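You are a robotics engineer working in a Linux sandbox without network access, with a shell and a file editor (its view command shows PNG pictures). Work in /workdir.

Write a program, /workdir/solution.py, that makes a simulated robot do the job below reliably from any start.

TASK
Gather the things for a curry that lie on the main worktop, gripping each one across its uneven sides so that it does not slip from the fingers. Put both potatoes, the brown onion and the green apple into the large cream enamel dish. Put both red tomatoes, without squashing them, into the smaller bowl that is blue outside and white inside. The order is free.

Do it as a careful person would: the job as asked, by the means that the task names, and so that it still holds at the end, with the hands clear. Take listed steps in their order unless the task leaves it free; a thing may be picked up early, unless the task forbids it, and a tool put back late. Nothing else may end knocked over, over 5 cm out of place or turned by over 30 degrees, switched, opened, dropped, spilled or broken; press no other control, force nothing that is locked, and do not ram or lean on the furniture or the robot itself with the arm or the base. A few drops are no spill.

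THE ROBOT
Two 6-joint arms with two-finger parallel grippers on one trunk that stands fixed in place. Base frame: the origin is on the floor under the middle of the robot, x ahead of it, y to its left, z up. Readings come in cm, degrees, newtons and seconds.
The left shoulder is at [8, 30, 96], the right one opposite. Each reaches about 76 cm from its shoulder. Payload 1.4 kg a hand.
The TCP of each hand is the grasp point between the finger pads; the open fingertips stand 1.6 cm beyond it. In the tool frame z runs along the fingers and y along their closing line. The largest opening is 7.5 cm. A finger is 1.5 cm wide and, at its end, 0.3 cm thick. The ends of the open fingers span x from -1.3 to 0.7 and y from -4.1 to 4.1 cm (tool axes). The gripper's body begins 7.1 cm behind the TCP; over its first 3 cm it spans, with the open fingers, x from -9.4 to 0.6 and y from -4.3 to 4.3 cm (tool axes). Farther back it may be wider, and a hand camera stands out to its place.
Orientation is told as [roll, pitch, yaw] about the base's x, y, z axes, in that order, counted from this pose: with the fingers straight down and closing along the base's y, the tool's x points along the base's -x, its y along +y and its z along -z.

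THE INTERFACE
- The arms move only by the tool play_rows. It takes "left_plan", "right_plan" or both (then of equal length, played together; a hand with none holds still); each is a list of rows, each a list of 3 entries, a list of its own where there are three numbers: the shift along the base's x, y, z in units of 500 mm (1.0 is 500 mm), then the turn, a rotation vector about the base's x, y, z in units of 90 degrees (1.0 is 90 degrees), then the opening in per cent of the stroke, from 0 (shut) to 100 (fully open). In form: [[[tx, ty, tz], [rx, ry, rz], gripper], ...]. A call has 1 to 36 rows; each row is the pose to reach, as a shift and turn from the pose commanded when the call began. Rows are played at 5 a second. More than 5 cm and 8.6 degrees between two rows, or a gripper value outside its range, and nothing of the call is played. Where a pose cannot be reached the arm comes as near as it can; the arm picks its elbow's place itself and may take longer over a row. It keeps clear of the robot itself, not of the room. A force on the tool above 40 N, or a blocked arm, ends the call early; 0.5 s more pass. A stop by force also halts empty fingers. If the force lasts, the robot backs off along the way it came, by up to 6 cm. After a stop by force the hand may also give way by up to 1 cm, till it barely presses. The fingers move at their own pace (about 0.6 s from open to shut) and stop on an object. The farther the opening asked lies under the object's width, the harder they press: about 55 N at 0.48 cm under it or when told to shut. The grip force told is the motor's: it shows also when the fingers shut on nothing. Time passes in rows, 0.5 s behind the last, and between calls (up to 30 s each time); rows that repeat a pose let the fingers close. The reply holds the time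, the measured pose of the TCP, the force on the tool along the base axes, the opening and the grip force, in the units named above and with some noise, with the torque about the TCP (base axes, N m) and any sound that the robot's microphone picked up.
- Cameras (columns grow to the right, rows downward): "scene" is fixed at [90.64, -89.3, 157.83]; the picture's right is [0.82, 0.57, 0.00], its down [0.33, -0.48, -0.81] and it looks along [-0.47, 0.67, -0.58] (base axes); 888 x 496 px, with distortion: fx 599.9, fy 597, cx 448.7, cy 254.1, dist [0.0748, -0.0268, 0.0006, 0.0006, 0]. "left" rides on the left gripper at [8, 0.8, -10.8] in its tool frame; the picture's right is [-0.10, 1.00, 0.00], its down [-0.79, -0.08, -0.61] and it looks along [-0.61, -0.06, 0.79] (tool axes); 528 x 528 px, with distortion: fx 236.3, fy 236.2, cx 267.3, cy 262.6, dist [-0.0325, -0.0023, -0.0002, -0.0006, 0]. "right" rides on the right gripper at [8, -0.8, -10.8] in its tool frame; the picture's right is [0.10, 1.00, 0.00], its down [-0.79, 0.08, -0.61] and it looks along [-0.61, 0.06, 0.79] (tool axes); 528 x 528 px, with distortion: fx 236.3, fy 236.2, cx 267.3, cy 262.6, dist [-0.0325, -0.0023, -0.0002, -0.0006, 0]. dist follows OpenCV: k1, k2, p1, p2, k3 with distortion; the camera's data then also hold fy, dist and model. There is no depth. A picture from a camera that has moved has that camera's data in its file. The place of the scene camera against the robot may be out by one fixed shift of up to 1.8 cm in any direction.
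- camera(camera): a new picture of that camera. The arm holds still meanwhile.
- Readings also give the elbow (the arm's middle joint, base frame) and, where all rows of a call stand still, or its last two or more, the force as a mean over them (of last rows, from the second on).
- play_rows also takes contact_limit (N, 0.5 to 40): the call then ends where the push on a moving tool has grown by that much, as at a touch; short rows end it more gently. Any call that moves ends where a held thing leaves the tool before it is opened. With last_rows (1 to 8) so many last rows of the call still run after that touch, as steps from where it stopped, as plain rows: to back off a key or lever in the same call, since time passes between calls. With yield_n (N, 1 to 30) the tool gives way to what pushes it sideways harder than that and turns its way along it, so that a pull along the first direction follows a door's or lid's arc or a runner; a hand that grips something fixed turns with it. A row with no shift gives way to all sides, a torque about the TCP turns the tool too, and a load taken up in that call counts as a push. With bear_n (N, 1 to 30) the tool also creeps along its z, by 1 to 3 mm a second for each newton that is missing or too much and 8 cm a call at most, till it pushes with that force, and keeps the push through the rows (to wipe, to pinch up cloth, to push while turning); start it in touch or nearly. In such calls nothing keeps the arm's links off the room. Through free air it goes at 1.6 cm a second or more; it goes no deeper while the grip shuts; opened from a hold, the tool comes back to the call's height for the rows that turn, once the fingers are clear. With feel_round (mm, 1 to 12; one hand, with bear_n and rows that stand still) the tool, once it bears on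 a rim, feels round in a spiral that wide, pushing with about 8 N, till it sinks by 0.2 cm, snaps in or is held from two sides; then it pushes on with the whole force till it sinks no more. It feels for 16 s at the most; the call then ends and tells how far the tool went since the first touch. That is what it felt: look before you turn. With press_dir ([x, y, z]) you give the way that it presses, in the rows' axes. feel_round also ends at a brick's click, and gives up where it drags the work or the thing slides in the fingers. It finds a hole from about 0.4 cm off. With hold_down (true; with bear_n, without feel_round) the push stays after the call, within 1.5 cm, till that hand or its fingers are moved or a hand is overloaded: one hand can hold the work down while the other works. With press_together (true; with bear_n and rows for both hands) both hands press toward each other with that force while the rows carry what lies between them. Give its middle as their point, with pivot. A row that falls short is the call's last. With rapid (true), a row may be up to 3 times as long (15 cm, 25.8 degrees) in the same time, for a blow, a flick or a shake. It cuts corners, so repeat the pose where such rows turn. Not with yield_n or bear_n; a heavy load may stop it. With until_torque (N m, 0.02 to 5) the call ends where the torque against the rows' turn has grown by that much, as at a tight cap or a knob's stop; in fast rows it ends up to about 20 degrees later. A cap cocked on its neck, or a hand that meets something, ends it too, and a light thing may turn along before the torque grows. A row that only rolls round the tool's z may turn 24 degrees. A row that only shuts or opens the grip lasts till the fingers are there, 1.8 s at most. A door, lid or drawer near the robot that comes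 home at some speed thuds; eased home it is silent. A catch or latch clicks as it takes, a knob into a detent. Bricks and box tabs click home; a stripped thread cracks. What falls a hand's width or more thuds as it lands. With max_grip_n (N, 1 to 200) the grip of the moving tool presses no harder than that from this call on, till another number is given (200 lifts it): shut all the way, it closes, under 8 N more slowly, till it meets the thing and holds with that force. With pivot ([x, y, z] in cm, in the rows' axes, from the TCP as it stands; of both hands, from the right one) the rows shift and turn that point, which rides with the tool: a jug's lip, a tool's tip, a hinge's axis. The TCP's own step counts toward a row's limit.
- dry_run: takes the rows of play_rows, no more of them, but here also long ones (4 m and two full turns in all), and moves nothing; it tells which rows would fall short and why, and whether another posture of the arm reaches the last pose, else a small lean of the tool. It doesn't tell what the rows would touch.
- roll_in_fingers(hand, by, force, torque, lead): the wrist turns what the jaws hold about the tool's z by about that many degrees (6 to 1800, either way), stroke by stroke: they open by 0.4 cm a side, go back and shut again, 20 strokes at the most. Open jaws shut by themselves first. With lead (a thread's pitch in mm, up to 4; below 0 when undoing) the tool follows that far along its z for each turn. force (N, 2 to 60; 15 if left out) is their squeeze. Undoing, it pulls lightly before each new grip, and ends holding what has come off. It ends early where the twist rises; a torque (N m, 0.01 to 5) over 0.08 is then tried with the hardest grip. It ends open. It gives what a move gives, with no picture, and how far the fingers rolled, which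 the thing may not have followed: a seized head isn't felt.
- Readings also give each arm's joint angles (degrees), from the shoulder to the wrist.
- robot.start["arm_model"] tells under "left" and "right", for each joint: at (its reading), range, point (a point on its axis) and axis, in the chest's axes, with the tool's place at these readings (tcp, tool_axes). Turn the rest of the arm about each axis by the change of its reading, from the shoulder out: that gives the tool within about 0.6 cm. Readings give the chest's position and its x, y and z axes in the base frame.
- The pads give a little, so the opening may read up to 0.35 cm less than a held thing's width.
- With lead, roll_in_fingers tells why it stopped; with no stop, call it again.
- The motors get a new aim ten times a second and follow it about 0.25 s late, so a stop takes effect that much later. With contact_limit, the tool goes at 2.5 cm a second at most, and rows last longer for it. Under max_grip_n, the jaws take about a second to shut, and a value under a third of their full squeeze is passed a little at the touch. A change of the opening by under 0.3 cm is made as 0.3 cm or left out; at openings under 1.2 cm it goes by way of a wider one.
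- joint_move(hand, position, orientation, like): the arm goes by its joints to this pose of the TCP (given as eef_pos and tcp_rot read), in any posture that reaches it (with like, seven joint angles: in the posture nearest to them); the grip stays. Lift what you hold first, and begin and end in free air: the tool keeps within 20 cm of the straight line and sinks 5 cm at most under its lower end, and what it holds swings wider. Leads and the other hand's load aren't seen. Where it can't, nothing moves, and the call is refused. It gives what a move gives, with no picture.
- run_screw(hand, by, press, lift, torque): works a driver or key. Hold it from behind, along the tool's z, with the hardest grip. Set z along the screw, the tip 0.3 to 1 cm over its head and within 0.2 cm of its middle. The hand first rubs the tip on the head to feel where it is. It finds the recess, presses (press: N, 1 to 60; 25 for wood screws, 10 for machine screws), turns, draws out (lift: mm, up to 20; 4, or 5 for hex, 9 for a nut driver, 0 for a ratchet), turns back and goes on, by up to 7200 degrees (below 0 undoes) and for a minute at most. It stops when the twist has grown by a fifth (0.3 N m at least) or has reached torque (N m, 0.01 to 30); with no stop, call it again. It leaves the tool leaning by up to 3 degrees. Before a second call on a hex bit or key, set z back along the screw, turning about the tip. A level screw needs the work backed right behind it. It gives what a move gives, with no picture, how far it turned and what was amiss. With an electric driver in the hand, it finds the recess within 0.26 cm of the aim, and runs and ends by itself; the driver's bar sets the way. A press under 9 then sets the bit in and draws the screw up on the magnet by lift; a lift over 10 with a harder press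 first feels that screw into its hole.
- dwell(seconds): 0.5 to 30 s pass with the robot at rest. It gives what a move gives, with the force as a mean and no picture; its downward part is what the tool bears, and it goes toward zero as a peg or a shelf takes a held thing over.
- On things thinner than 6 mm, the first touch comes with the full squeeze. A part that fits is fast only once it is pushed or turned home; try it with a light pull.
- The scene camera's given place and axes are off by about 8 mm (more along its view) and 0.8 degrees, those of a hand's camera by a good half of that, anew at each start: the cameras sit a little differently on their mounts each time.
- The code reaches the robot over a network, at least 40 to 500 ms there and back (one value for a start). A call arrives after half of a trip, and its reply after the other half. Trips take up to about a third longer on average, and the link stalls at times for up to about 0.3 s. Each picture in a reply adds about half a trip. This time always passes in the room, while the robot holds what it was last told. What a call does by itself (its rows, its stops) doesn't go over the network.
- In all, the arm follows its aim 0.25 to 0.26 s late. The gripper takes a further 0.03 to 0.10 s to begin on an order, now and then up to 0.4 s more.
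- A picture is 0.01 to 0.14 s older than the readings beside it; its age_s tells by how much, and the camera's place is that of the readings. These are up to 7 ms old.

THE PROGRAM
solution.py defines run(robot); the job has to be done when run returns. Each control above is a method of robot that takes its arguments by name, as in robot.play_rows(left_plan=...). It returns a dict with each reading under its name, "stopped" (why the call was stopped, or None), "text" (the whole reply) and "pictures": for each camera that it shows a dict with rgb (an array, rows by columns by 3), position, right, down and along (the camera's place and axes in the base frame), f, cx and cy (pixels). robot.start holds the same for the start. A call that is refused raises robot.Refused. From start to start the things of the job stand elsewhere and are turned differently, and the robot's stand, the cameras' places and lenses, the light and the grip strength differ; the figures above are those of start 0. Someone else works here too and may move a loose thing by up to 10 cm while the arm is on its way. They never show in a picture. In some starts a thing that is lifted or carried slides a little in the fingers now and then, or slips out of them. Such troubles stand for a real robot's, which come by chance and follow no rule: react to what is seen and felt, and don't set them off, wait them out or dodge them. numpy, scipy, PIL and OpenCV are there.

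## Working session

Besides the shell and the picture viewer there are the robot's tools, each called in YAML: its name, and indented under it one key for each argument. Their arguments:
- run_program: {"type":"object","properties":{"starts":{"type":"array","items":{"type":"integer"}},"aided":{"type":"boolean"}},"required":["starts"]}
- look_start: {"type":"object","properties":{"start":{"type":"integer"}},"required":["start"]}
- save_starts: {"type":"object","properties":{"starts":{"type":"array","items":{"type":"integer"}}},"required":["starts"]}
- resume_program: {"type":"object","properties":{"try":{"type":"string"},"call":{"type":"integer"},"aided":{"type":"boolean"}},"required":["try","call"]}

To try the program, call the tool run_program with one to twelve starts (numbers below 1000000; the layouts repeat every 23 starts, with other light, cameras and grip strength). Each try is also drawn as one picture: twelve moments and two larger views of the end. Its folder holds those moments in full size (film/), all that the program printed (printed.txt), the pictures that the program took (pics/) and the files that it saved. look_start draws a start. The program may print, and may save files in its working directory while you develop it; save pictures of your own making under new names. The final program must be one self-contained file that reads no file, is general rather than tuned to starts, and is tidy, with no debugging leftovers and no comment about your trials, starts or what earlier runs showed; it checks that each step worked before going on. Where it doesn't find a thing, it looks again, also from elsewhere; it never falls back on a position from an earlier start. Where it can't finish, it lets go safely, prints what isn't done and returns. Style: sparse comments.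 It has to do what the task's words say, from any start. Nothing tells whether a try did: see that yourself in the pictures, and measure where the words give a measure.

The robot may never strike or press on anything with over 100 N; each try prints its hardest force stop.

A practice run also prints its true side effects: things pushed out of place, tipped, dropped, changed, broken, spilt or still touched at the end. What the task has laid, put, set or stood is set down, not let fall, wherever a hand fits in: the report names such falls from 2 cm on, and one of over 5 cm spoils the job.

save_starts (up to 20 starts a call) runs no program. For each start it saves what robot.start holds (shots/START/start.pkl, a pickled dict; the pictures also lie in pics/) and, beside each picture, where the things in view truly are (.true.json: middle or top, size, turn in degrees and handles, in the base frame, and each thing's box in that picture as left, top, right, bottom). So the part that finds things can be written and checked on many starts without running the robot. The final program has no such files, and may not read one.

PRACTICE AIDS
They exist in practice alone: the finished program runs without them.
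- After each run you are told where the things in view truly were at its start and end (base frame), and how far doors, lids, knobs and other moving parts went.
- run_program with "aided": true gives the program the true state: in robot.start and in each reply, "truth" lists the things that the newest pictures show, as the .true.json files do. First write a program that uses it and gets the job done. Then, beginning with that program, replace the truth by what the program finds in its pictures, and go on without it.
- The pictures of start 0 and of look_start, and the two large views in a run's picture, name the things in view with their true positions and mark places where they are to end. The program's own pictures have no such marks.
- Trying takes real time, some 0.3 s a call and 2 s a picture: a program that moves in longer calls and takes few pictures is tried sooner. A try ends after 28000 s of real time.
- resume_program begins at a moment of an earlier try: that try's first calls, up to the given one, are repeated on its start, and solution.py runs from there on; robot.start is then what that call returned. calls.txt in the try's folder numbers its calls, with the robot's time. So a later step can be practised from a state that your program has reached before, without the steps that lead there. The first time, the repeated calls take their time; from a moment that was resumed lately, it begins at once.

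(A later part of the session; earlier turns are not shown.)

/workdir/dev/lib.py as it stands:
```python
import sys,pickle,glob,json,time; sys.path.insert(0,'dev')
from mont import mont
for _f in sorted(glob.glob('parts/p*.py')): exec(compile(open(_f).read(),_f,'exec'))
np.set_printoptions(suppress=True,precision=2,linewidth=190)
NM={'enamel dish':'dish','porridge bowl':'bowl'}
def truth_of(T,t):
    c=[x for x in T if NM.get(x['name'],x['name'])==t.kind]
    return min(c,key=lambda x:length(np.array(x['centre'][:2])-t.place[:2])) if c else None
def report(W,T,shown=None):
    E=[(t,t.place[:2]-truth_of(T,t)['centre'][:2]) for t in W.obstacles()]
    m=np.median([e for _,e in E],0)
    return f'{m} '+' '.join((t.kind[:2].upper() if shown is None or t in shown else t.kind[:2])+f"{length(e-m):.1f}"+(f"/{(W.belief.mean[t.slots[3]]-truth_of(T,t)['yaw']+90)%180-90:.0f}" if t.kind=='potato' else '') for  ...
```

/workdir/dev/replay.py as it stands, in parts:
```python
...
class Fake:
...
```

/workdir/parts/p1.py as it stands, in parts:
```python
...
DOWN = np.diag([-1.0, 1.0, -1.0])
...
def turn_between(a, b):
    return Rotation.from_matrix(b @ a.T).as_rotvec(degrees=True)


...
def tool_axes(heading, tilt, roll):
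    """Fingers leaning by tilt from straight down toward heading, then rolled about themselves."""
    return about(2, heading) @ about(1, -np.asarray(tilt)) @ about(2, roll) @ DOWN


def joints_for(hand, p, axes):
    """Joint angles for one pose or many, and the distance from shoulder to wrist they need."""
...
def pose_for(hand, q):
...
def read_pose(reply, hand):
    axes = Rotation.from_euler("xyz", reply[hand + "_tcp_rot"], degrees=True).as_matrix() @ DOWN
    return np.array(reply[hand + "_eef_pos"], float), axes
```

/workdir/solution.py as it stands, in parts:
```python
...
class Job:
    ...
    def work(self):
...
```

```bash
cd /workdir && python3 - <<'E'
import pickle,glob
for d,i in (('003_start0',21),('008_start14',323),('010_start24',44),('009_start39',166),('009_start39',199)):
    L=pickle.load(open('runs/'+d+'/log.pkl','rb'))
    o=L[i][2]
    print(d,i,[l for l in o['text'].split('\n') if 'reach' in l or 'stop' in l or 'joint angles' in l], len(list(L[i][1].values())[0]))
s=L[0][2]
for j in s['arm_model']['right']['joints'] if 'joints' in s['arm_model']['right'] else [s['arm_model']['right']]: print(j)
E
cat dev/cmd.py; cat dev/replay.py; cat dev/sub.py
```

```text
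003_start0 21 ['left_joint angles: [6.9, 45.1, 0.0, 16.2, 87.6, 85.2, -5.7]', 'left hand out of reach, approached as far as the arm can: row 8 (row 8: joint 4 at its end (1 is at the shoulder); short by 0.8 cm and 5.0 degrees)', 'right_joint angles: [-49.0, 26.0, 0.0, 94.1, 59.3, 90.5, -48.8]'] 21
008_start14 323 ['left_joint angles: [0.9, 0.1, 0.0, 72.6, 77.9, 94.4, -0.4]', 'right_joint angles: [5.9, 48.9, 0.0, 48.8, 28.1, 90.5, -6.7]', "right hand out of reach, approached as far as the arm can: row 1 (row 1: the arm can't take that pose from this posture; short by 0.0 cm and 5.0 degrees)"] 3
010_start24 44 ['left_joint angles: [9.2, 0.5, 0.0, 72.4, 79.5, 89.4, 0.5]', 'right_joint angles: [-18.1, 32.3, 0.0, 37.5, 85.1, 85.0, 71.7]', 'right hand out of reach, approached as far as the arm can: row 32 (row 32: joint 4 at its end (1 is at the shoulder); short by 0.5 cm and 3.0 degrees)'] 36
009_start39 166 ['left_joint angles: [17.8, 46.9, 0.0, 52.7, 52.7, 89.3, -2.8]', 'right_joint angles: [0.1, -0.6, 0.0, 73.5, 78.7, 90.3, 0.1]', 'stopped in row 6 (left hand): the held thing left the tool; the commanded pose is now the measured one'] 6
009_start39 199 ['left_joint angles: [-4.9, 47.0, 0.0, 51.7, 42.1, 100.1, 13.5]', 'right_joint angles: [0.2, -0.5, 0.0, 73.5, 78.7, 90.4, 0.0]', 'stopped in row 4 (left hand): the held thing left the tool; the commanded pose is now the measured one'] 10
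{'at': [-0.28, 26.71, 0.0, 93.34, 59.84, 89.58, -0.27], 'range': [[-148.0, 173.0], [-88.0, 118.0], [0.0, 0.0], [2.0, 175.0], [-88.0, 88.0], [2.0, 178.0], [-118.0, 118.0]], 'point': [[6.0, -30.0, -4.09], [8.0, -30.01, 0.0], [8.0, -30.01, 0.0], [19.87, -30.06, 23.58], [44.08, -30.18, 16.5], [48.04, -30.2, 9.11], [44.1, -30.16, 5.57]], 'axis': [[0.0, 0.0, 1.0], [0.0048, 1.0, 0.0], [0.0, 0.0, 0.0], [0.0048, 1.0, 0.0], [0.0048, 1.0, 0.0], [-1.0, 0.0048, -0.0018], [0.0018, 0.0074, -1.0]], 'slides': [False, False, False, False, False, False, False], 'tcp': [39.72, -30.06, -7.53], 'tool_axes': [[-1.0, 0.0001, -0.0018], [0.0001, 1.0, 0.0074], [0.0018, 0.0074, -1.0]]}
# commanded vs measured joints for each play_rows call of a run
exec(open('dev/lib.py').read())
def calls(run):
    L=pickle.load(open(f'{run}/log.pkl','rb'))
    cmd={h:read_pose(L[0][2],h) for h in SIDE}
    for i,(m,k,o) in enumerate(L):
        if m!='play_rows': continue
        for h in SIDE:
            if h+'_plan' in k:
                r=k[h+'_plan'][-1]; p,a=cmd[h]
                cmd[h]=p+50*np.array(r[0]),rot(90*np.array(r[1]))@a
                yield i,h,cmd[h],read_pose(o,h),k,o
if __name__=='__main__':
    lo,hi=map(int,sys.argv[2:4])
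    for i,h,c,m,k,o in calls(sys.argv[1]):
        if lo<=i<=hi:
            qc,s=joints_for(h,*c); qm,_=joints_for(h,*m)
            print(i,h[0],f"t{o['time']:.1f} n{len(k[h+'_plan'])}",'dq',qc-qm,'dp',c[0]-m[0],f'span{s:.1f}','F',o[h+'_contact_force'],'T',o[h+'_torque'],o['stopped'],[l for l in o['text'].split('\n') if ':' not in l[:25] and 'allow' not in l or 'reach' in l])
# exact replay of a run with its own solution.py up to call N
import pickle,cv2,sys,numpy as np
class Stop(BaseException): pass
class Fake:
    class Refused(Exception): pass
    def __init__(s,run,n):
        s.L=pickle.load(open(f'{run}/log.pkl','rb')); s.i=0; s.n=n; s.start=s.fat(s.L[0][2])
    def fat(s,o):
        o=dict(o); o['pictures']={k:dict(p,rgb=cv2.imdecode(p['rgb'],1)) for k,p in o['pictures'].items()}; return o
    def __getattr__(s,name):
        def g(**k):
            if s.i>=s.n or s.i+1>=len(s.L): raise Stop
            s.i+=1; assert s.L[s.i][0]==name,(s.i,name); return s.fat(s.L[s.i][2])
        return g
def replay(run,n,src=None):
    G={}; exec(open(src or f'{run}/solution.py').read().split('# ---- DEV')[0],G)
    job=G['Job'](Fake(run,n))
    try: job.work()
    except Stop: pass
    return job,G
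def sub(f,*pairs):
    s=open(f).read()
    for a,b in pairs:
        assert a in s,(f,a)
        s=s.replace(a,b)
    open(f,'w').write(s)
def between(f,a,b,new):
    s=open(f).read(); i=s.index(a); j=s.index(b,i) if b else len(s)
    open(f,'w').write(s[:i]+new+s[j:])
```

```bash
cd /workdir && grep -E "SETBACK|FAULT" runs/010_start24/trace.txt; python3 dev/cmd.py runs/010_start24 30 56 | cut -c1-130; python3 dev/cmd.py runs/010_start24 194 202| cut -c1-130;  python3 dev/cmd.py runs/010_start24 342 350| cut -c1-130
```

```text
39 FAULT ('carry', 1, 0.3)
42 SETBACK the potato has left the fingers
44 SETBACK the right arm stopped short (out of reach)
85 SETBACK the potato is nowhere to be seen
96 FAULT ('lift', 3, 0.9)
99 SETBACK the potato has left the fingers
182 FAULT ('carry', 6, 0.35)
185 SETBACK the apple has left the fingers
243 FAULT ('carry', 8, 0.4)
246 SETBACK the tomato has left the fingers
30 r t51.8 n8 dq [-0.15  0.96 -0.66  0.31  0.36  0.19] dp [ 0.15 -0.02 -0.41] span45.4 F [-2.3, 0.5, 0.3] T [-0.02, 0.03, -0.02] N
32 r t53.6 n3 dq [ 0.09  0.85 -1.07  0.6   0.28 -0.49] dp [ 0.16  0.14 -0.14] span45.7 F [-4.9, -0.6, -1.5] T [-0.01, -0.04, 0.04]
33 r t55.4 n5 dq [-0.16  1.1  -0.41  0.07  0.33  0.03] dp [ 0.1  -0.04 -0.63] span45.6 F [-3.4, 1.2, -0.8] T [0.0, -0.05, 0.0] Non
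35 r t57.5 n5 dq [-0.1   0.89 -0.4   0.18  0.32  0.26] dp [ 0.05  0.01 -0.49] span45.8 F [-4.9, 1.1, -0.9] T [-0.03, 0.02, -0.04] 
37 r t60.9 n6 dq [-0.11  0.83 -0.31  0.04  0.31  0.27] dp [ 0.07 -0.   -0.49] span45.8 F [-5.7, 0.6, 0.5] T [0.01, -0.03, -0.01] N
38 r t63.9 n11 dq [ 0.08 -1.17 -0.49 -0.42 -0.53 -0.05] dp [ 0.14 -0.1   1.21] span46.5 F [-1.8, -0.4, -3.1] T [0.05, -0.04, -0.01
40 r t67.6 n8 dq [ 0.32 -0.04 -0.44 -1.22 -0.45 -0.16] dp [0.61 0.14 0.48] span47.2 F [-9.6, -0.3, -6.7] T [-0.03, 0.03, 0.09] Non
41 r t69.1 n4 dq [ 0.3  -0.   -0.39 -0.43 -0.42 -0.1 ] dp [0.29 0.13 0.31] span47.2 F [-3.5, 0.4, -2.3] T [0.01, 0.05, 0.03] None 
42 r t74.3 n5 dq [ 0.19 -0.03 -0.35 -0.01 -0.22 -0.19] dp [0.1  0.1  0.23] span47.2 F [-1.5, -0.6, -0.1] T [0.02, 0.03, 0.0] None 
43 r t76.2 n3 dq [ 0.19 -0.05 -0.32 -0.02 -0.18 -0.1 ] dp [0.1  0.11 0.23] span47.2 F [0.0, -0.1, -0.8] T [0.07, 0.01, 0.01] None 
44 r t83.4 n36 dq [-1.54  2.93 -7.06  7.85  1.24 -9.91] dp [-0.8  -0.47  0.6 ] span51.1 F [2.2, -1.2, 1.7] T [-0.17, -0.32, -0.04]
45 r t86.7 n8 dq [ -1.04  -0.52  -1.94   1.97   0.96 -10.18] dp [ 0.35 -0.87  1.51] span47.1 F [6.1, -1.9, 3.2] T [-0.02, 0.08, 0.
46 r t88.2 n3 dq [-0.84  0.95 -2.51  2.2   0.64 -9.62] dp [ 0.55 -0.84  0.63] span47.4 F [-5.9, 0.2, -2.3] T [0.08, 0.03, -0.02] N
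49 r t91.8 n6 dq [-1.63  1.23 -4.24  3.31  1.6  -9.1 ] dp [ 0.17 -0.89  1.3 ] span49.7 F [-1.2, 1.7, -3.4] T [-0.05, -0.02, -0.04]
52 r t101.5 n36 dq [ -1.33   4.29 -10.44   5.05  -0.58  -9.14] dp [ 0.3  -0.86  1.43] span49.8 F [-2.1, -0.4, -1.6] T [0.09, -0.05
53 r t104.0 n9 dq [-1.01  4.12 -9.73  4.66 -0.46 -9.31] dp [ 0.28 -0.75  1.25] span49.7 F [1.6, -0.3, -0.2] T [0.05, 0.01, -0.01] 
56 r t110.8 n23 dq [-3.33  1.64 -4.32  2.77  1.15 -8.59] dp [ 0.12 -0.87  1.01] span45.8 F [2.8, 1.1, 2.5] T [-0.03, -0.01, 0.04] 
194 r t373.6 n6 dq [-1.95  0.23 -1.51  2.53  0.96 -9.37] dp [ 0.5  -0.91  0.25] span48.7 F [-1.5, -1.4, 1.6] T [0.0, 0.04, -0.01] 
195 r t375.0 n3 dq [-1.92 -1.26 -1.89  2.86  0.89 -9.36] dp [ 0.41 -0.97  1.86] span48.8 F [3.3, 3.4, 1.2] T [0.01, 0.01, -0.09] N
196 r t376.3 n3 dq [-1.85 -1.43 -1.98  3.04  0.9  -9.26] dp [ 0.31 -0.96  2.05] span48.9 F [0.8, 1.4, -1.8] T [0.06, -0.04, -0.05]
198 r t378.1 n3 dq [-1.71 -1.36 -1.37  2.58  1.13 -9.37] dp [ 0.15 -0.81  1.68] span49.0 F [2.8, 1.9, -0.5] T [0.01, -0.03, -0.02]
199 r t379.4 n3 dq [-1.88 -0.93 -1.96  2.83  0.95 -9.52] dp [ 0.37 -0.88  1.6 ] span48.9 F [5.2, 4.9, 2.1] T [-0.03, 0.0, -0.02] N
200 r t380.9 n3 dq [-1.83  0.24 -2.05  2.66  0.82 -9.56] dp [ 0.48 -0.77  0.59] span49.0 F [-8.0, -9.5, -3.8] T [0.04, -0.02, 0.07
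201 r t382.4 n4 dq [-1.87  0.54 -1.34  2.21  0.68 -9.62] dp [ 0.51 -0.84 -0.05] span48.9 F [-4.1, -2.3, -0.2] T [-0.11, 0.01, -0.0
202 r t383.7 n3 dq [-1.68 -0.11 -0.62  2.05  0.8  -9.49] dp [ 0.23 -0.8   0.14] span48.9 F [-4.8, -3.8, 0.1] T [-0.02, -0.05, -0.0
342 r t649.8 n6 dq [ -1.29   3.61 -10.92   7.3    0.08  -9.58] dp [ 0.45 -0.86  1.9 ] span50.0 F [5.3, -0.8, 1.4] T [0.01, 0.0, 0.
343 r t652.7 n11 dq [ -1.61   2.96 -11.34   5.43   0.84 -10.29] dp [ 0.59 -0.97  3.57] span49.9 F [6.3, -2.2, -0.4] T [-0.08, -0.0
345 r t655.4 n4 dq [ -1.29   2.29 -10.47   5.15   0.73 -10.  ] dp [ 0.59 -0.65  3.75] span49.5 F [0.4, -0.8, -3.3] T [-0.04, -0.02
346 r t657.7 n8 dq [ -1.12  -1.59  -3.37   0.86   1.59 -10.5 ] dp [0.69 0.19 3.22] span46.1 F [5.7, -0.7, -0.1] T [-0.07, 0.08, 0.
349 r t661.0 n5 dq [-1.68 -0.78 -5.    2.05 -0.07 -9.97] dp [ 0.73 -0.83  3.42] span46.8 F [1.9, 0.3, -4.0] T [0.02, 0.02, 0.05] N
350 r t667.3 n28 dq [ -1.39   0.81  -3.65   1.98   2.41 -10.54] dp [ 0.47 -0.7   1.94] span50.1 F [-4.3, 2.1, -4.5] T [-0.11, -0.0
```

```bash
cd /workdir && cat > dev/replay2.py <<'E'
# replay of a fault-injected run, printing the arm's servo state
import sys; sys.path.insert(0,'dev')
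from replay import *
run,n=sys.argv[1],int(sys.argv[2])
G={}; exec(open(f'{run}/solution.py').read(),G)
np.set_printoptions(suppress=True,precision=2,linewidth=200)
fake=Fake(run,n); rec=G['Rec'](fake); rec.slim=lambda o:0; G['faults'](rec)
run0=G['Arm'].run
def r(arm,path,step):
    try: run0(arm,path,step)
    finally:
        if arm.name==sys.argv[3]: print(fake.i,'miss',path[-1]-arm.joints,'sag',arm.sag,'lag',arm.lag)
G['Arm'].run=r
job=G['Job'](rec)
try: job.work()
except Stop: pass
E
python3 dev/replay2.py runs/010_start24 350 right 2>&1 | grep -v Setback | awk 'NR%2==0 || $1>335' | cut -c1-170
```

```text
8 miss [ 0.02  0.11  0.09  0.11  0.03 -0.13] sag [-0.01  0.03 -0.07  0.03 -0.05  0.01] lag [0.21 0.48 0.39 0.23 0.19 0.29]
16 miss [ 0.02  0.01 -0.01 -0.1  -0.13  0.14] sag [-0.08  0.07 -0.04 -0.11 -0.09  0.13] lag [0.17 0.46 0.41 0.27 0.17 0.26]
20 miss [ 0.1  -0.18  0.09  0.18 -0.07 -0.34] sag [-0.05 -0.04 -0.06  0.09 -0.05 -0.2 ] lag [0.16 0.45 0.42 0.27 0.11 0.22]
24 miss [ 0.26  0.11 -0.1   0.38  0.   -0.39] sag [ 0.12  0.03 -0.17  0.07 -0.01 -0.21] lag [0.15 0.45 0.4  0.27 0.13 0.21]
30 miss [-0.13  0.35 -0.88  0.32  0.22 -0.08] sag [ 0.08  0.23 -0.5   0.31  0.09 -0.07] lag [0.17 0.57 0.24 0.14 0.17 0.29]
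33 miss [-0.05  0.27  0.   -0.12  0.06  0.2 ] sag [ 0.01  0.34 -0.62  0.32  0.12 -0.04] lag [0.15 0.63 0.31 0.19 0.18 0.31]
38 miss [-0.07 -0.87  0.15 -0.92 -0.47  0.31] sag [-0.01  0.01 -0.38 -0.02 -0.04  0.06] lag [0.12 0.79 0.17 0.11 0.28 0.25]
44 miss [-2.42 -6.15 14.67 -5.82  3.21 -9.35] sag [-0.01  0.01 -0.38 -0.02 -0.04  0.06] lag [0.12 0.79 0.17 0.11 0.28 0.25]
49 miss [-0.1   0.28  0.51 -0.19  0.17  0.29] sag [ 0.02  0.07 -0.3   0.01 -0.1   0.2 ] lag [0.18 0.71 0.17 0.11 0.3  0.33]
56 miss [-0.04 -0.69  1.12 -0.69  0.07 -0.05] sag [ 0.    0.07 -0.28  0.09  0.05  0.23] lag [0.18 0.72 0.38 0.25 0.24 0.36]
67 miss [ 0.21 -0.76  0.74 -0.47  0.17  0.44] sag [ 0.14  0.04 -0.08 -0.08  0.05  0.38] lag [0.19 0.43 0.19 0.22 0.18 0.28]
71 miss [-0.01  0.08 -0.31  0.4  -0.18 -0.39] sag [ 0.14  0.11 -0.24  0.12 -0.02  0.12] lag [0.2  0.42 0.24 0.11 0.13 0.3 ]
78 miss [ 0.18 -0.1  -0.28 -0.22  0.18 -0.03] sag [ 0.11  0.23 -0.68  0.35  0.09  0.17] lag [0.11 0.36 0.38 0.24 0.14 0.34]
90 miss [ 0.04 -0.22  0.47 -0.14 -0.12 -0.07] sag [ 0.07  0.15 -0.26  0.11 -0.11  0.18] lag [0.14 0.31 0.33 0.38 0.21 0.31]
94 miss [ 0.04 -0.06  0.15 -0.36 -0.03  0.22] sag [ 0.13  0.21 -0.39  0.16 -0.07  0.19] lag [0.12 0.35 0.19 0.21 0.23 0.23]
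102 miss [ 0.09 -0.28 -0.02 -0.3  -0.03  0.02] sag [ 0.16  0.11 -0.4   0.05 -0.08  0.19] lag [0.11 0.4  0.19 0.27 0.22 0.23]
108 miss [-0.03  0.39 -0.08  0.1  -0.18 -0.25] sag [ 0.21  0.16 -0.21 -0.18 -0.23  0.1 ] lag [0.15 0.53 0.32 0.44 0.3  0.28]
113 miss [-0.07  0.45 -0.56  0.06  0.13 -0.17] sag [ 0.18  0.27 -0.38 -0.03 -0.17  0.13] lag [0.15 0.6  0.23 0.36 0.3  0.19]
116 miss [-0.05 -0.1   0.44 -0.24  0.01  0.04] sag [ 0.17  0.35 -0.36 -0.11 -0.21  0.05] lag [0.15 0.65 0.22 0.32 0.27 0.24]
121 miss [ 0.14 -0.52 -0.14 -1.49 -0.42 -0.3 ] sag [ 0.2  -0.11 -0.43 -0.79 -0.35  0.01] lag [0.17 0.71 0.26 0.33 0.3  0.28]
126 miss [-0.1  -0.14  0.01 -0.37  0.22  0.31] sag [ 0.14 -0.15 -0.49 -1.07 -0.35  0.24] lag [0.17 0.69 0.3  0.44 0.25 0.28]
128 miss [ 0.06  0.23 -0.96  0.1   0.05  0.03] sag [ 0.05  0.12 -1.14 -1.04 -0.33  0.19] lag [0.11 0.84 0.67 0.44 0.24 0.24]
130 miss [ 0.12  0.48  0.04  0.15  0.62 -0.02] sag [ 0.13  0.57 -1.47 -0.77 -0.1   0.17] lag [0.15 1.   0.69 0.44 0.11 0.25]
135 miss [-0.15  0.43 -0.85  1.15  0.43 -0.12] sag [ 0.03  0.66 -1.42 -0.28  0.05  0.17] lag [0.18 0.91 0.32 0.44 0.2  0.29]
141 miss [ 0.27 -0.22 -0.01  0.6  -0.39 -0.04] sag [ 0.16  0.49 -1.08 -0.1  -0.24  0.17] lag [0.14 0.93 0.52 0.32 0.21 0.29]
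145 miss [ 0.1   0.01  0.57  0.39 -0.1   0.14] sag [ 0.17  0.39 -0.92  0.05 -0.27  0.17] lag [0.13 0.87 0.38 0.24 0.22 0.25]
149 miss [-0.1  -0.18  0.41 -1.54  0.14 -0.02] sag [ 0.12  0.24 -0.78 -0.3  -0.22  0.13] lag [0.11 0.86 0.3  0.11 0.18 0.23]
154 miss [-0.01 -0.27 -0.36 -0.11 -0.11  0.16] sag [ 0.03  0.02 -1.13 -0.68 -0.1   0.38] lag [0.16 0.73 0.4  0.32 0.25 0.33]
157 miss [-0.02 -0.31  0.01 -0.19  0.01  0.16] sag [ 0.03 -0.2  -0.77 -0.98 -0.09  0.34] lag [0.16 0.79 0.21 0.44 0.24 0.24]
159 miss [-0.07  0.92 -1.06  0.33  0.09  0.17] sag [-0.    0.03 -1.12 -0.89 -0.02  0.42] lag [0.17 1.   0.41 0.44 0.25 0.29]
161 miss [-0.02  0.08 -0.29 -0.06  0.05 -0.01] sag [ 0.   -0.14 -1.05 -1.08  0.03  0.38] lag [0.17 0.9  0.37 0.34 0.27 0.26]
165 miss [-0.09 -0.04  1.33  0.4   0.15 -0.08] sag [-0.03  0.12 -0.86 -0.86  0.02  0.3 ] lag [0.15 1.   0.26 0.44 0.21 0.22]
169 miss [ 0.08 -0.37 -0.14  0.86 -0.2   0.1 ] sag [ 0.08  0.17 -0.87 -0.2  -0.15  0.24] lag [0.13 0.82 0.21 0.27 0.19 0.29]
173 miss [-0.09  0.23 -0.16  0.5  -0.08 -0.03] sag [ 0.01  0.49 -1.18  0.29 -0.19  0.26] lag [0.14 1.   0.21 0.21 0.19 0.26]
177 miss [-0.05 -0.17  0.6   0.09  0.08  0.07] sag [-0.03  0.3  -0.92  0.3  -0.18  0.31] lag [0.15 0.89 0.17 0.22 0.2  0.26]
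181 miss [ 0.02 -0.35  0.13 -1.53  0.08 -0.15] sag [-0.01  0.12 -0.88 -0.12 -0.14  0.25] lag [0.15 0.95 0.17 0.11 0.19 0.23]
188 miss [ 0.04 -1.61  1.33 -0.83  0.32 -0.06] sag [ 0.01 -0.23 -0.53 -0.41 -0.03  0.23] lag [0.14 1.   0.38 0.28 0.25 0.21]
194 miss [-0.45 -0.51 -0.92  1.92  2.33  0.5 ] sag [-0.37 -0.72 -1.21  0.29  0.67  0.69] lag [0.2  0.72 0.17 0.11 0.28 0.46]
196 miss [-0.   -0.27 -0.42  1.36  1.31  0.17] sag [-0.42 -0.9  -1.6   0.99  1.37  0.8 ] lag [0.23 0.82 0.4  0.44 0.3  0.52]
199 miss [ 0.01  0.37 -1.    0.5   0.68 -0.02] sag [-0.46 -0.77 -1.83  1.32  1.96  0.78] lag [0.23 0.75 0.17 0.44 0.3  0.51]
201 miss [ 0.04  0.1   0.38  0.12  0.13 -0.01] sag [-0.5  -0.8  -1.76  1.41  2.12  0.78] lag [0.22 0.73 0.29 0.43 0.3  0.51]
204 miss [-0.12  0.06  0.13  0.42 -0.06  0.13] sag [-0.56 -0.99 -1.41  1.38  2.17  0.85] lag [0.2  0.62 0.44 0.34 0.29 0.5 ]
208 miss [-0.12 -0.46 -1.11 -0.82  0.4  -0.23] sag [-0.61 -1.37 -1.47  0.99  2.29  0.78] lag [0.18 0.59 0.69 0.12 0.2  0.46]
213 miss [-0.1   0.58 -0.85 -0.41  0.15  0.03] sag [-0.72 -0.81 -2.12  1.2   2.58  0.95] lag [0.21 0.51 0.7  0.11 0.3  0.54]
218 miss [-0.14 -0.76 -0.73 -0.26  0.23 -0.1 ] sag [-0.75 -1.43 -2.07  0.76  2.66  0.97] lag [0.19 0.46 0.55 0.36 0.27 0.5 ]
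220 miss [ 0.03  0.28 -0.33  0.01 -0.07  0.28] sag [-0.75 -1.44 -1.9   0.67  2.7   1.08] lag [0.21 0.58 0.33 0.41 0.29 0.44]
222 miss [ 0.08  0.32  1.15 -1.29  0.1  -0.02] sag [-0.68 -1.07 -1.72  0.39  2.7   1.09] lag [0.25 0.79 0.23 0.21 0.28 0.45]
226 miss [ 0.26  0.86 -0.5   0.96 -0.23 -0.52] sag [-0.57 -0.88 -1.61  0.62  2.7   0.93] lag [0.21 0.55 0.49 0.44 0.19 0.43]
230 miss [-0.96  2.49 -4.01  3.19  0.22  0.8 ] sag [-0.71 -0.84 -1.71  0.62  2.43  0.9 ] lag [0.11 0.53 0.43 0.44 0.07 0.6 ]
267 miss [-0.37  1.05 -2.6   2.52  0.23  0.36] sag [-1.19 -0.14 -2.41  1.32  2.7   1.11] lag [0.24 0.93 0.7  0.44 0.23 0.6 ]
271 miss [ 1.21 -1.74  3.11 -2.15 -2.72 -0.96] sag [-0.88 -0.31 -2.41  1.32  2.38  0.79] lag [0.11 0.8  0.5  0.44 0.07 0.6 ]
278 miss [-0.67  1.67 -2.56  1.87  0.72  1.11] sag [-0.86  0.39 -3.    2.02  2.28  0.87] lag [0.39 0.8  0.17 0.44 0.3  0.25]
321 miss [-0.26 -0.06 -2.68  3.11  0.36  0.07] sag [-0.85  0.72 -3.    2.72  2.62  1.09] lag [0.28 0.99 0.17 0.11 0.23 0.37]
323 miss [ 0.02 -0.05 -1.96  1.59 -0.01 -0.17] sag [-0.79  0.72 -3.    3.    2.72  1.03] lag [0.26 0.99 0.57 0.44 0.28 0.34]
326 miss [-0.07  0.37 -2.46  2.03  0.06  0.07] sag [-0.8   0.93 -3.    3.    2.72  1.07] lag [0.25 0.94 0.7  0.44 0.28 0.32]
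328 miss [-0.12  0.08 -2.19  1.92  0.29 -0.06] sag [-0.8   1.02 -3.    3.    2.81  1.05] lag [0.23 0.99 0.7  0.44 0.22 0.31]
330 miss [ 0.08 -0.05 -2.35  1.84  0.   -0.22] sag [-0.75  0.86 -3.    3.    2.78  1.  ] lag [0.23 0.92 0.7  0.44 0.2  0.27]
333 miss [-0.05 -0.3  -1.45  1.54  0.02  0.19] sag [-0.75  0.73 -3.    3.    2.79  1.01] lag [0.23 0.86 0.7  0.44 0.2  0.27]
335 miss [-0.21  0.55 -1.98  2.26  0.1   0.14] sag [-0.79  0.84 -3.    3.    2.81  1.08] lag [0.18 1.   0.7  0.44 0.18 0.31]
336 miss [-0.05  0.14 -1.89  2.3  -0.25  0.  ] sag [-0.8   0.89 -3.    3.    2.72  1.08] lag [0.19 1.   0.7  0.44 0.12 0.31]
337 miss [-0.07 -0.22 -1.27  1.93 -0.22  0.03] sag [-0.83  0.81 -3.    3.    2.64  1.09] lag [0.18 0.96 0.7  0.44 0.17 0.31]
339 miss [ 0.08 -0.36 -0.5   1.26 -0.08  0.08] sag [-0.8   0.69 -3.    3.    2.61  1.12] lag [0.2  0.89 0.7  0.44 0.19 0.3 ]
340 miss [ 0.01 -0.47 -0.12  1.25 -0.05  0.05] sag [-0.8   0.52 -3.    3.    2.6   1.14] lag [0.2  0.94 0.7  0.44 0.19 0.3 ]
341 miss [-0.01  0.19 -1.11  1.81 -0.08  0.03] sag [-0.8   0.59 -3.    3.    2.57  1.15] lag [0.2  0.9  0.7  0.44 0.21 0.31]
343 miss [ 0.    0.36 -3.64  0.95  0.45 -0.02] sag [-0.8   0.72 -3.    3.    2.73  1.14] lag [0.2  0.83 0.7  0.44 0.3  0.31]
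345 miss [-0.05 -0.32 -3.18  0.87  0.08  0.26] sag [-0.82  0.61 -3.    3.    2.76  1.23] lag [0.18 0.9  0.7  0.44 0.3  0.26]
346 miss [ 0.59 -2.63 -0.05 -1.41  1.17 -0.65] sag [-0.61  0.26 -3.    2.65  3.    1.  ] lag [0.3  1.   0.69 0.44 0.1  0.39]
349 miss [-0.27 -1.25 -0.47 -0.71 -0.96  0.25] sag [-0.71 -0.09 -3.    2.4   2.66  1.09] lag [0.25 1.   0.7  0.3  0.29 0.34]
350 miss [ 0.7  -1.05  3.73 -4.74 -1.97 -1.75] sag [-0.46 -0.44 -2.65  2.05  2.31  0.74] lag [0.11 1.   0.5  0.11 0.09 0.54]
```

```bash
cd /workdir && grep -nE "^(18[2-9]|19[0-4]) " runs/010_start24/trace.txt | cut -c1-170; python3 dev/cmd.py runs/010_start24 181 194| cut -c1-130
cat parts/p1.py > solution.py; cat >> solution.py <<'E'

def run(robot):
    np.set_printoptions(suppress=True, precision=2)
    h = "left"
    def jm(q):
        p, axes = pose_for(h, q)
        rpy = Rotation.from_matrix(axes @ DOWN).as_euler("xyz", degrees=True)
        like = [q[0], q[1], 0, q[2], q[3], 90 - q[4], q[5]]
        try:
            r = robot.joint_move(hand=h, position=p.tolist(), orientation=rpy.tolist(), like=last[0][h + "_joint angles"])
        except robot.Refused as e:
            print("refused", e); return
        show("jm", q, r)
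    def show(n, q, r):
        last[0] = r
        print(n, r["time"], "cmd-meas", q - joints_for(h, *read_pose(r, h))[0], r["stopped"], [l for l in r["text"].split("\n") if not l.startswith(("left_", "right_", "chest", "time"))], r[h + "_joint angles"])
    def rows(a, b, n):
        p0, a0 = pose_for(h, a)
        R = [[((pose_for(h, q)[0] - p0) / 50).tolist(), (turn_between(a0, pose_for(h, q)[1]) / 90).tolist(), 100] for q in np.linspace(a, b, n + 1)[1:]]
        show("rows", b, robot.play_rows(left_plan=R))
    last = [robot.start]
    q0 = joints_for(h, *read_pose(robot.start, h))[0]
    q1 = joints_for(h, np.array([33., 30, 100]), DOWN)[0]
    rows(q0, q1, 10)
    q2 = joints_for(h, np.array([37., 30, 112]), tool_axes(0, 27, 0))[0]
    rows(q1, q2, 10)
    jm(q2); rows(q2, q2, 3); jm(q2); rows(q2, q2, 3); jm(q2); rows(q2, q2, 3)
    q3 = q2 + [2, 2, 2, 2, 2, 2]
    jm(q3); rows(q3, q3, 3); rows(q3, q2, 3); rows(q2, q3, 3)
    q4 = joints_for(h, np.array([62., 20, 106]), tool_axes(-10, 40, 60))[0]
    rows(q3, q4, 25); jm(q4); rows(q4, q4, 3); jm(q4 - 1); rows(q4 - 1, q4 - 1, 3); rows(q4 - 1, q2, 25)
    q5 = q2 + [0, 0, 0, 18, 0, 30]
    rows(q2, q5, 10); rows(q5, q5, 2); jm(q2); rows(q2, q3, 3); rows(q3, q2, 3)
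E
```

```text
215:182 look right to[48.9 16.6 92.5] to[65.9 31.6 92.4] LOAD [-0.78  0.   -0.79]
217:182 FAULT ('carry', 6, 0.35)
218:185   t354 r n13 at [ 53.44  -2.14 102.07] w 0.08 0.1 F [4.3, 1.9, 0.9] injected
219:185 SETBACK the apple has left the fingers
220:186   t356 r n3 at [ 53.44  -2.16 102.06] w 7.48 0.0 F [1.2, 1.0, 0.0] 
221:187   t361 r n21 at [ 51.25  -8.64 112.08] w 7.48 0.1 F [-6.0, -1.7, -4.9] 
222:188   t363 r n4 at [ 51.46  -8.7  108.05] w 7.48 0.0 F [5.6, 2.1, 3.5] 
223:189 look right on[ 69.3 -24.7  93.3] po[ 68.1 -18.7  92.6]168 di[ 65.8 -21.8  97.4] 
224:190 RELOC apple [47.79  7.55 93.1 ] cov0.89
225:190 look scene po[ 68.1 -18.7  92.5]168 on[ 69.2 -24.7  93.4] ap[47.8  7.6 93.1] di[ 65.8 -21.9  97.4] 
228:191   t370 r n23 at [ 47.96   7.86 100.16] w 7.48 0.0 F [-2.1, -2.0, 1.0] 
229:192 RELOC bowl [62.44 10.57 95.5 ] cov0.98
230:192 look scene ap[47.8  7.6 93.1] on[ 69.2 -24.7  93.4] po[ 68.1 -18.7  92.5]168 di[ 65.8 -21.9  97.4] bo[62.4 10.5 95.5] 
231:193 look right to[48.9 16.6 92.5] ap[47.8  7.7 93.1] to[65.9 31.4 92.4] bo[62.4 10.5 95.5] 
233:194   t374 r n6 at [48.15  7.6  96.81] w 7.48 0.1 F [-1.5, -1.4, 1.6] 
181 r t344.4 n10 dq [-1.78 -1.13 -3.34  2.01  0.7  -9.5 ] dp [ 0.59 -0.57  2.84] span49.0 F [4.2, 3.9, -1.1] T [0.01, 0.04, -0.02]
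183 r t347.2 n4 dq [-1.71  0.93 -3.96  1.96  1.33 -9.85] dp [ 0.74 -0.22  1.45] span49.0 F [3.0, 2.1, 1.2] T [-0.14, 0.07, -0.01] 
184 r t348.9 n4 dq [-1.74  0.76 -3.73  3.05  1.28 -9.82] dp [ 0.36 -0.49  1.19] span49.0 F [2.0, 1.2, 1.3] T [-0.05, 0.03, 0.01] N
185 r t354.2 n5 dq [-1.73  0.83 -4.1   3.65  0.96 -9.73] dp [ 0.31 -0.62  1.23] span49.0 F [4.3, 1.9, 0.9] T [-0.07, 0.02, -0.01] 
186 r t356.1 n3 dq [-1.7   0.84 -4.14  3.68  0.94 -9.75] dp [ 0.3  -0.6   1.24] span49.0 F [1.2, 1.0, 0.0] T [-0.01, 0.01, -0.02] 
187 r t361.1 n21 dq [-1.66  0.51 -2.03  2.61  1.65 -9.81] dp [ 0.44 -0.91  0.74] span50.7 F [-6.0, -1.7, -4.9] T [-0.04, -0.04, 0.
188 r t362.6 n4 dq [-1.57 -0.91 -0.59  1.74  1.78 -9.22] dp [ 0.22 -0.85  1.32] span49.6 F [5.6, 2.1, 3.5] T [-0.05, 0.01, -0.05] 
191 r t370.1 n23 dq [-1.67  0.18 -1.17  2.08  0.46 -9.46] dp [ 0.44 -0.77  0.17] span48.9 F [-2.1, -2.0, 1.0] T [0.03, 0.06, -0.01
194 r t373.6 n6 dq [-1.95  0.23 -1.51  2.53  0.96 -9.37] dp [ 0.5  -0.91  0.25] span48.7 F [-1.5, -1.4, 1.6] T [0.0, 0.04, -0.01] 
```

run_program:
  starts: [0]
  aided: true

```text
start 0: the program ran to its end; ended at 37 s after 23 calls; force stops 0; side effects: none; picture: runs/011_start0/film.png
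truly, at the start (base frame, cm): potato middle [49.9, -34.2, 91.8], turned -64.0 degrees; enamel dish middle [66.4, -26.0, 93.8], turned 90.0 degrees; onion middle [49.0, -16.6, 92.8], turned -9.0 degrees; potato middle [50.2, -55.0, 91.8], turned -7.0 degrees; apple middle [48.1, -7.8, 92.8], turned 90.0 degrees; tomato middle [48.7, 3.7, 92.4]; porridge bowl middle [64.5, 7.0, 92.9], turned 90.0 degrees; tomato middle [65.0, 19.7, 92.4]; worktop top drawer middle [74.7, 24.2, 78.8], slid to 0.0 (shut 0.0, open 54.0); sponge middle [78.0, 48.0, 91.6]; worktop third drawer middle [74.7, 24.2, 64.8], slid to 0.0 (shut 0.0, open 54.0); orange half middle [78.5, 7.5, 93.0], turned 90.0 degrees
truly, at the end (base frame, cm): potato middle [49.9, -34.2, 91.8], turned -64.0 degrees; enamel dish middle [66.4, -26.0, 93.8], turned 90.0 degrees; onion middle [49.0, -16.6, 92.8], turned -9.0 degrees; potato middle [50.2, -55.0, 91.8], turned -7.0 degrees; apple middle [48.1, -7.8, 92.8], turned 90.0 degrees; tomato middle [48.7, 3.7, 92.4]; porridge bowl middle [64.5, 7.0, 92.9], turned 90.0 degrees; tomato middle [65.0, 19.7, 92.4]
truly, parts that move: worktop top drawer slides from 0 (shut) to 540 (open) mm: 0 at the start, 0 to 0 on the way, 0 at the end; worktop third drawer slides from 0 (shut) to 540 (open) mm: 0 at the start, 0 to 0 on the way, 0 at the end; filter tap turns from 0 (shut) to 60 (open) degrees: -0 at the start, -0 to -0 on the way, -0 at the end
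 about the tool's z of: [120.0, -120.0]"] [0.0, 1.4, 0.0, 72.1, 80.6, 89.9, 0.0]
jm 12.0 cmd-meas [0.07 0.29 0.46 0.11 0.44 0.36] None [] [-1.9, 2.5, 0.0, 73.5, 82.1, 91.5, 1.6]
rows 13.2 cmd-meas [0.14 0.43 0.15 0.17 0.12 0.29] None ["left joints allow a turn about the tool's z of: [120.0, -120.0]"] [-1.9, 2.5, 0.0, 73.6, 82.1, 91.8, 1.7]
rows 14.4 cmd-meas [-0.16 -0.06 -0.52 -0.03 -0.31 -0.21] None ["left joints allow a turn about the tool's z of: [120.0, -120.0]"] [-0.2, 0.9, 0.0, 72.3, 80.3, 90.4, 0.3]
rows 15.6 cmd-meas [-0.05  0.32  0.51  0.04  0.49  0.47] None ["left joints allow a turn about the tool's z of: [120.0, -120.0]"] [-2.1, 2.6, 0.0, 73.3, 82.3, 91.5, 1.5]
rows 21.2 cmd-meas [-0.37  1.25 -1.41  0.61 -0.01  0.4 ] None ["left joints allow a turn about the tool's z of: [10.0, -60.0]"] [5.2, 43.8, 0.0, 33.8, 62.0, 87.1, 56.2]
jm 22.0 cmd-meas [-0.24  0.99 -1.02  0.43 -0.02  0.25] None [] [5.4, 43.9, 0.0, 33.6, 62.1, 87.2, 56.4]
rows 23.2 cmd-meas [-0.24  0.99 -1.02  0.43 -0.02  0.25] None ["left joints allow a turn about the tool's z of: [10.0, -60.0]"] [5.4, 43.9, 0.0, 33.6, 62.1, 87.2, 56.4]
jm 24.0 cmd-meas [-0.22 -0.05 -0.3   0.09 -0.03 -0.19] None [] [6.4, 44.1, 0.0, 31.7, 61.6, 86.2, 55.9]
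rows 25.2 cmd-meas [-0.18 -0.   -0.44  0.18 -0.05 -0.22] None ["left joints allow a turn about the tool's z of: [10.0, -60.0]"] [6.4, 44.1, 0.0, 31.7, 61.6, 86.2, 55.9]
rows 30.8 cmd-meas [ 0.15 -0.97  1.23 -0.16  0.23 -0.13] None ["left joints allow a turn about the tool's z of: [120.0, -120.0]"] [0.1, 1.9, 0.0, 70.5, 80.5, 89.7, 0.1]
rows 32.4 cmd-meas [ 0.03 -0.25 -0.1  10.64  0.03 17.39] None ['left hand out of reach, approached as far as the arm can: row 5 (row 5: joint 4 at its end (1 is at the shoulder); short by 0.5 cm and 2.0 degrees)', "left joints allow a turn about the tool's z of: [140.0, -110.0]"] [0.0, 1.1, 0.0, 72.0, 87.6, 89.9, 12.6]
rows 33.4 cmd-meas [ 0.01 -0.26 -0.12 10.67  0.04 17.41] None ["left joints allow a turn about the tool's z of: [140.0, -110.0]"] [0.0, 1.1, 0.0, 72.0, 87.6, 89.9, 12.6]
jm 34.3 cmd-meas [-0.13 -0.1  -0.36 -0.44  0.08 -0.24] None [] [-0.1, 1.0, 0.0, 72.1, 80.8, 90.0, 0.3]
rows 35.5 cmd-meas [ 0.49  0.4   0.3   0.35 -0.08  0.06] None ["left joints allow a turn about the tool's z of: [120.0, -120.0]"] [-1.5, 2.5, 0.0, 73.5, 82.0, 92.0, 1.9]
rows 36.7 cmd-meas [-0.2  -0.82  0.13 -0.41 -0.47 -0.36] None ["left joints allow a turn about the tool's z of: [120.0, -120.0]"] [-0.2, 1.7, 0.0, 71.7, 80.8, 90.5, 0.4]
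```

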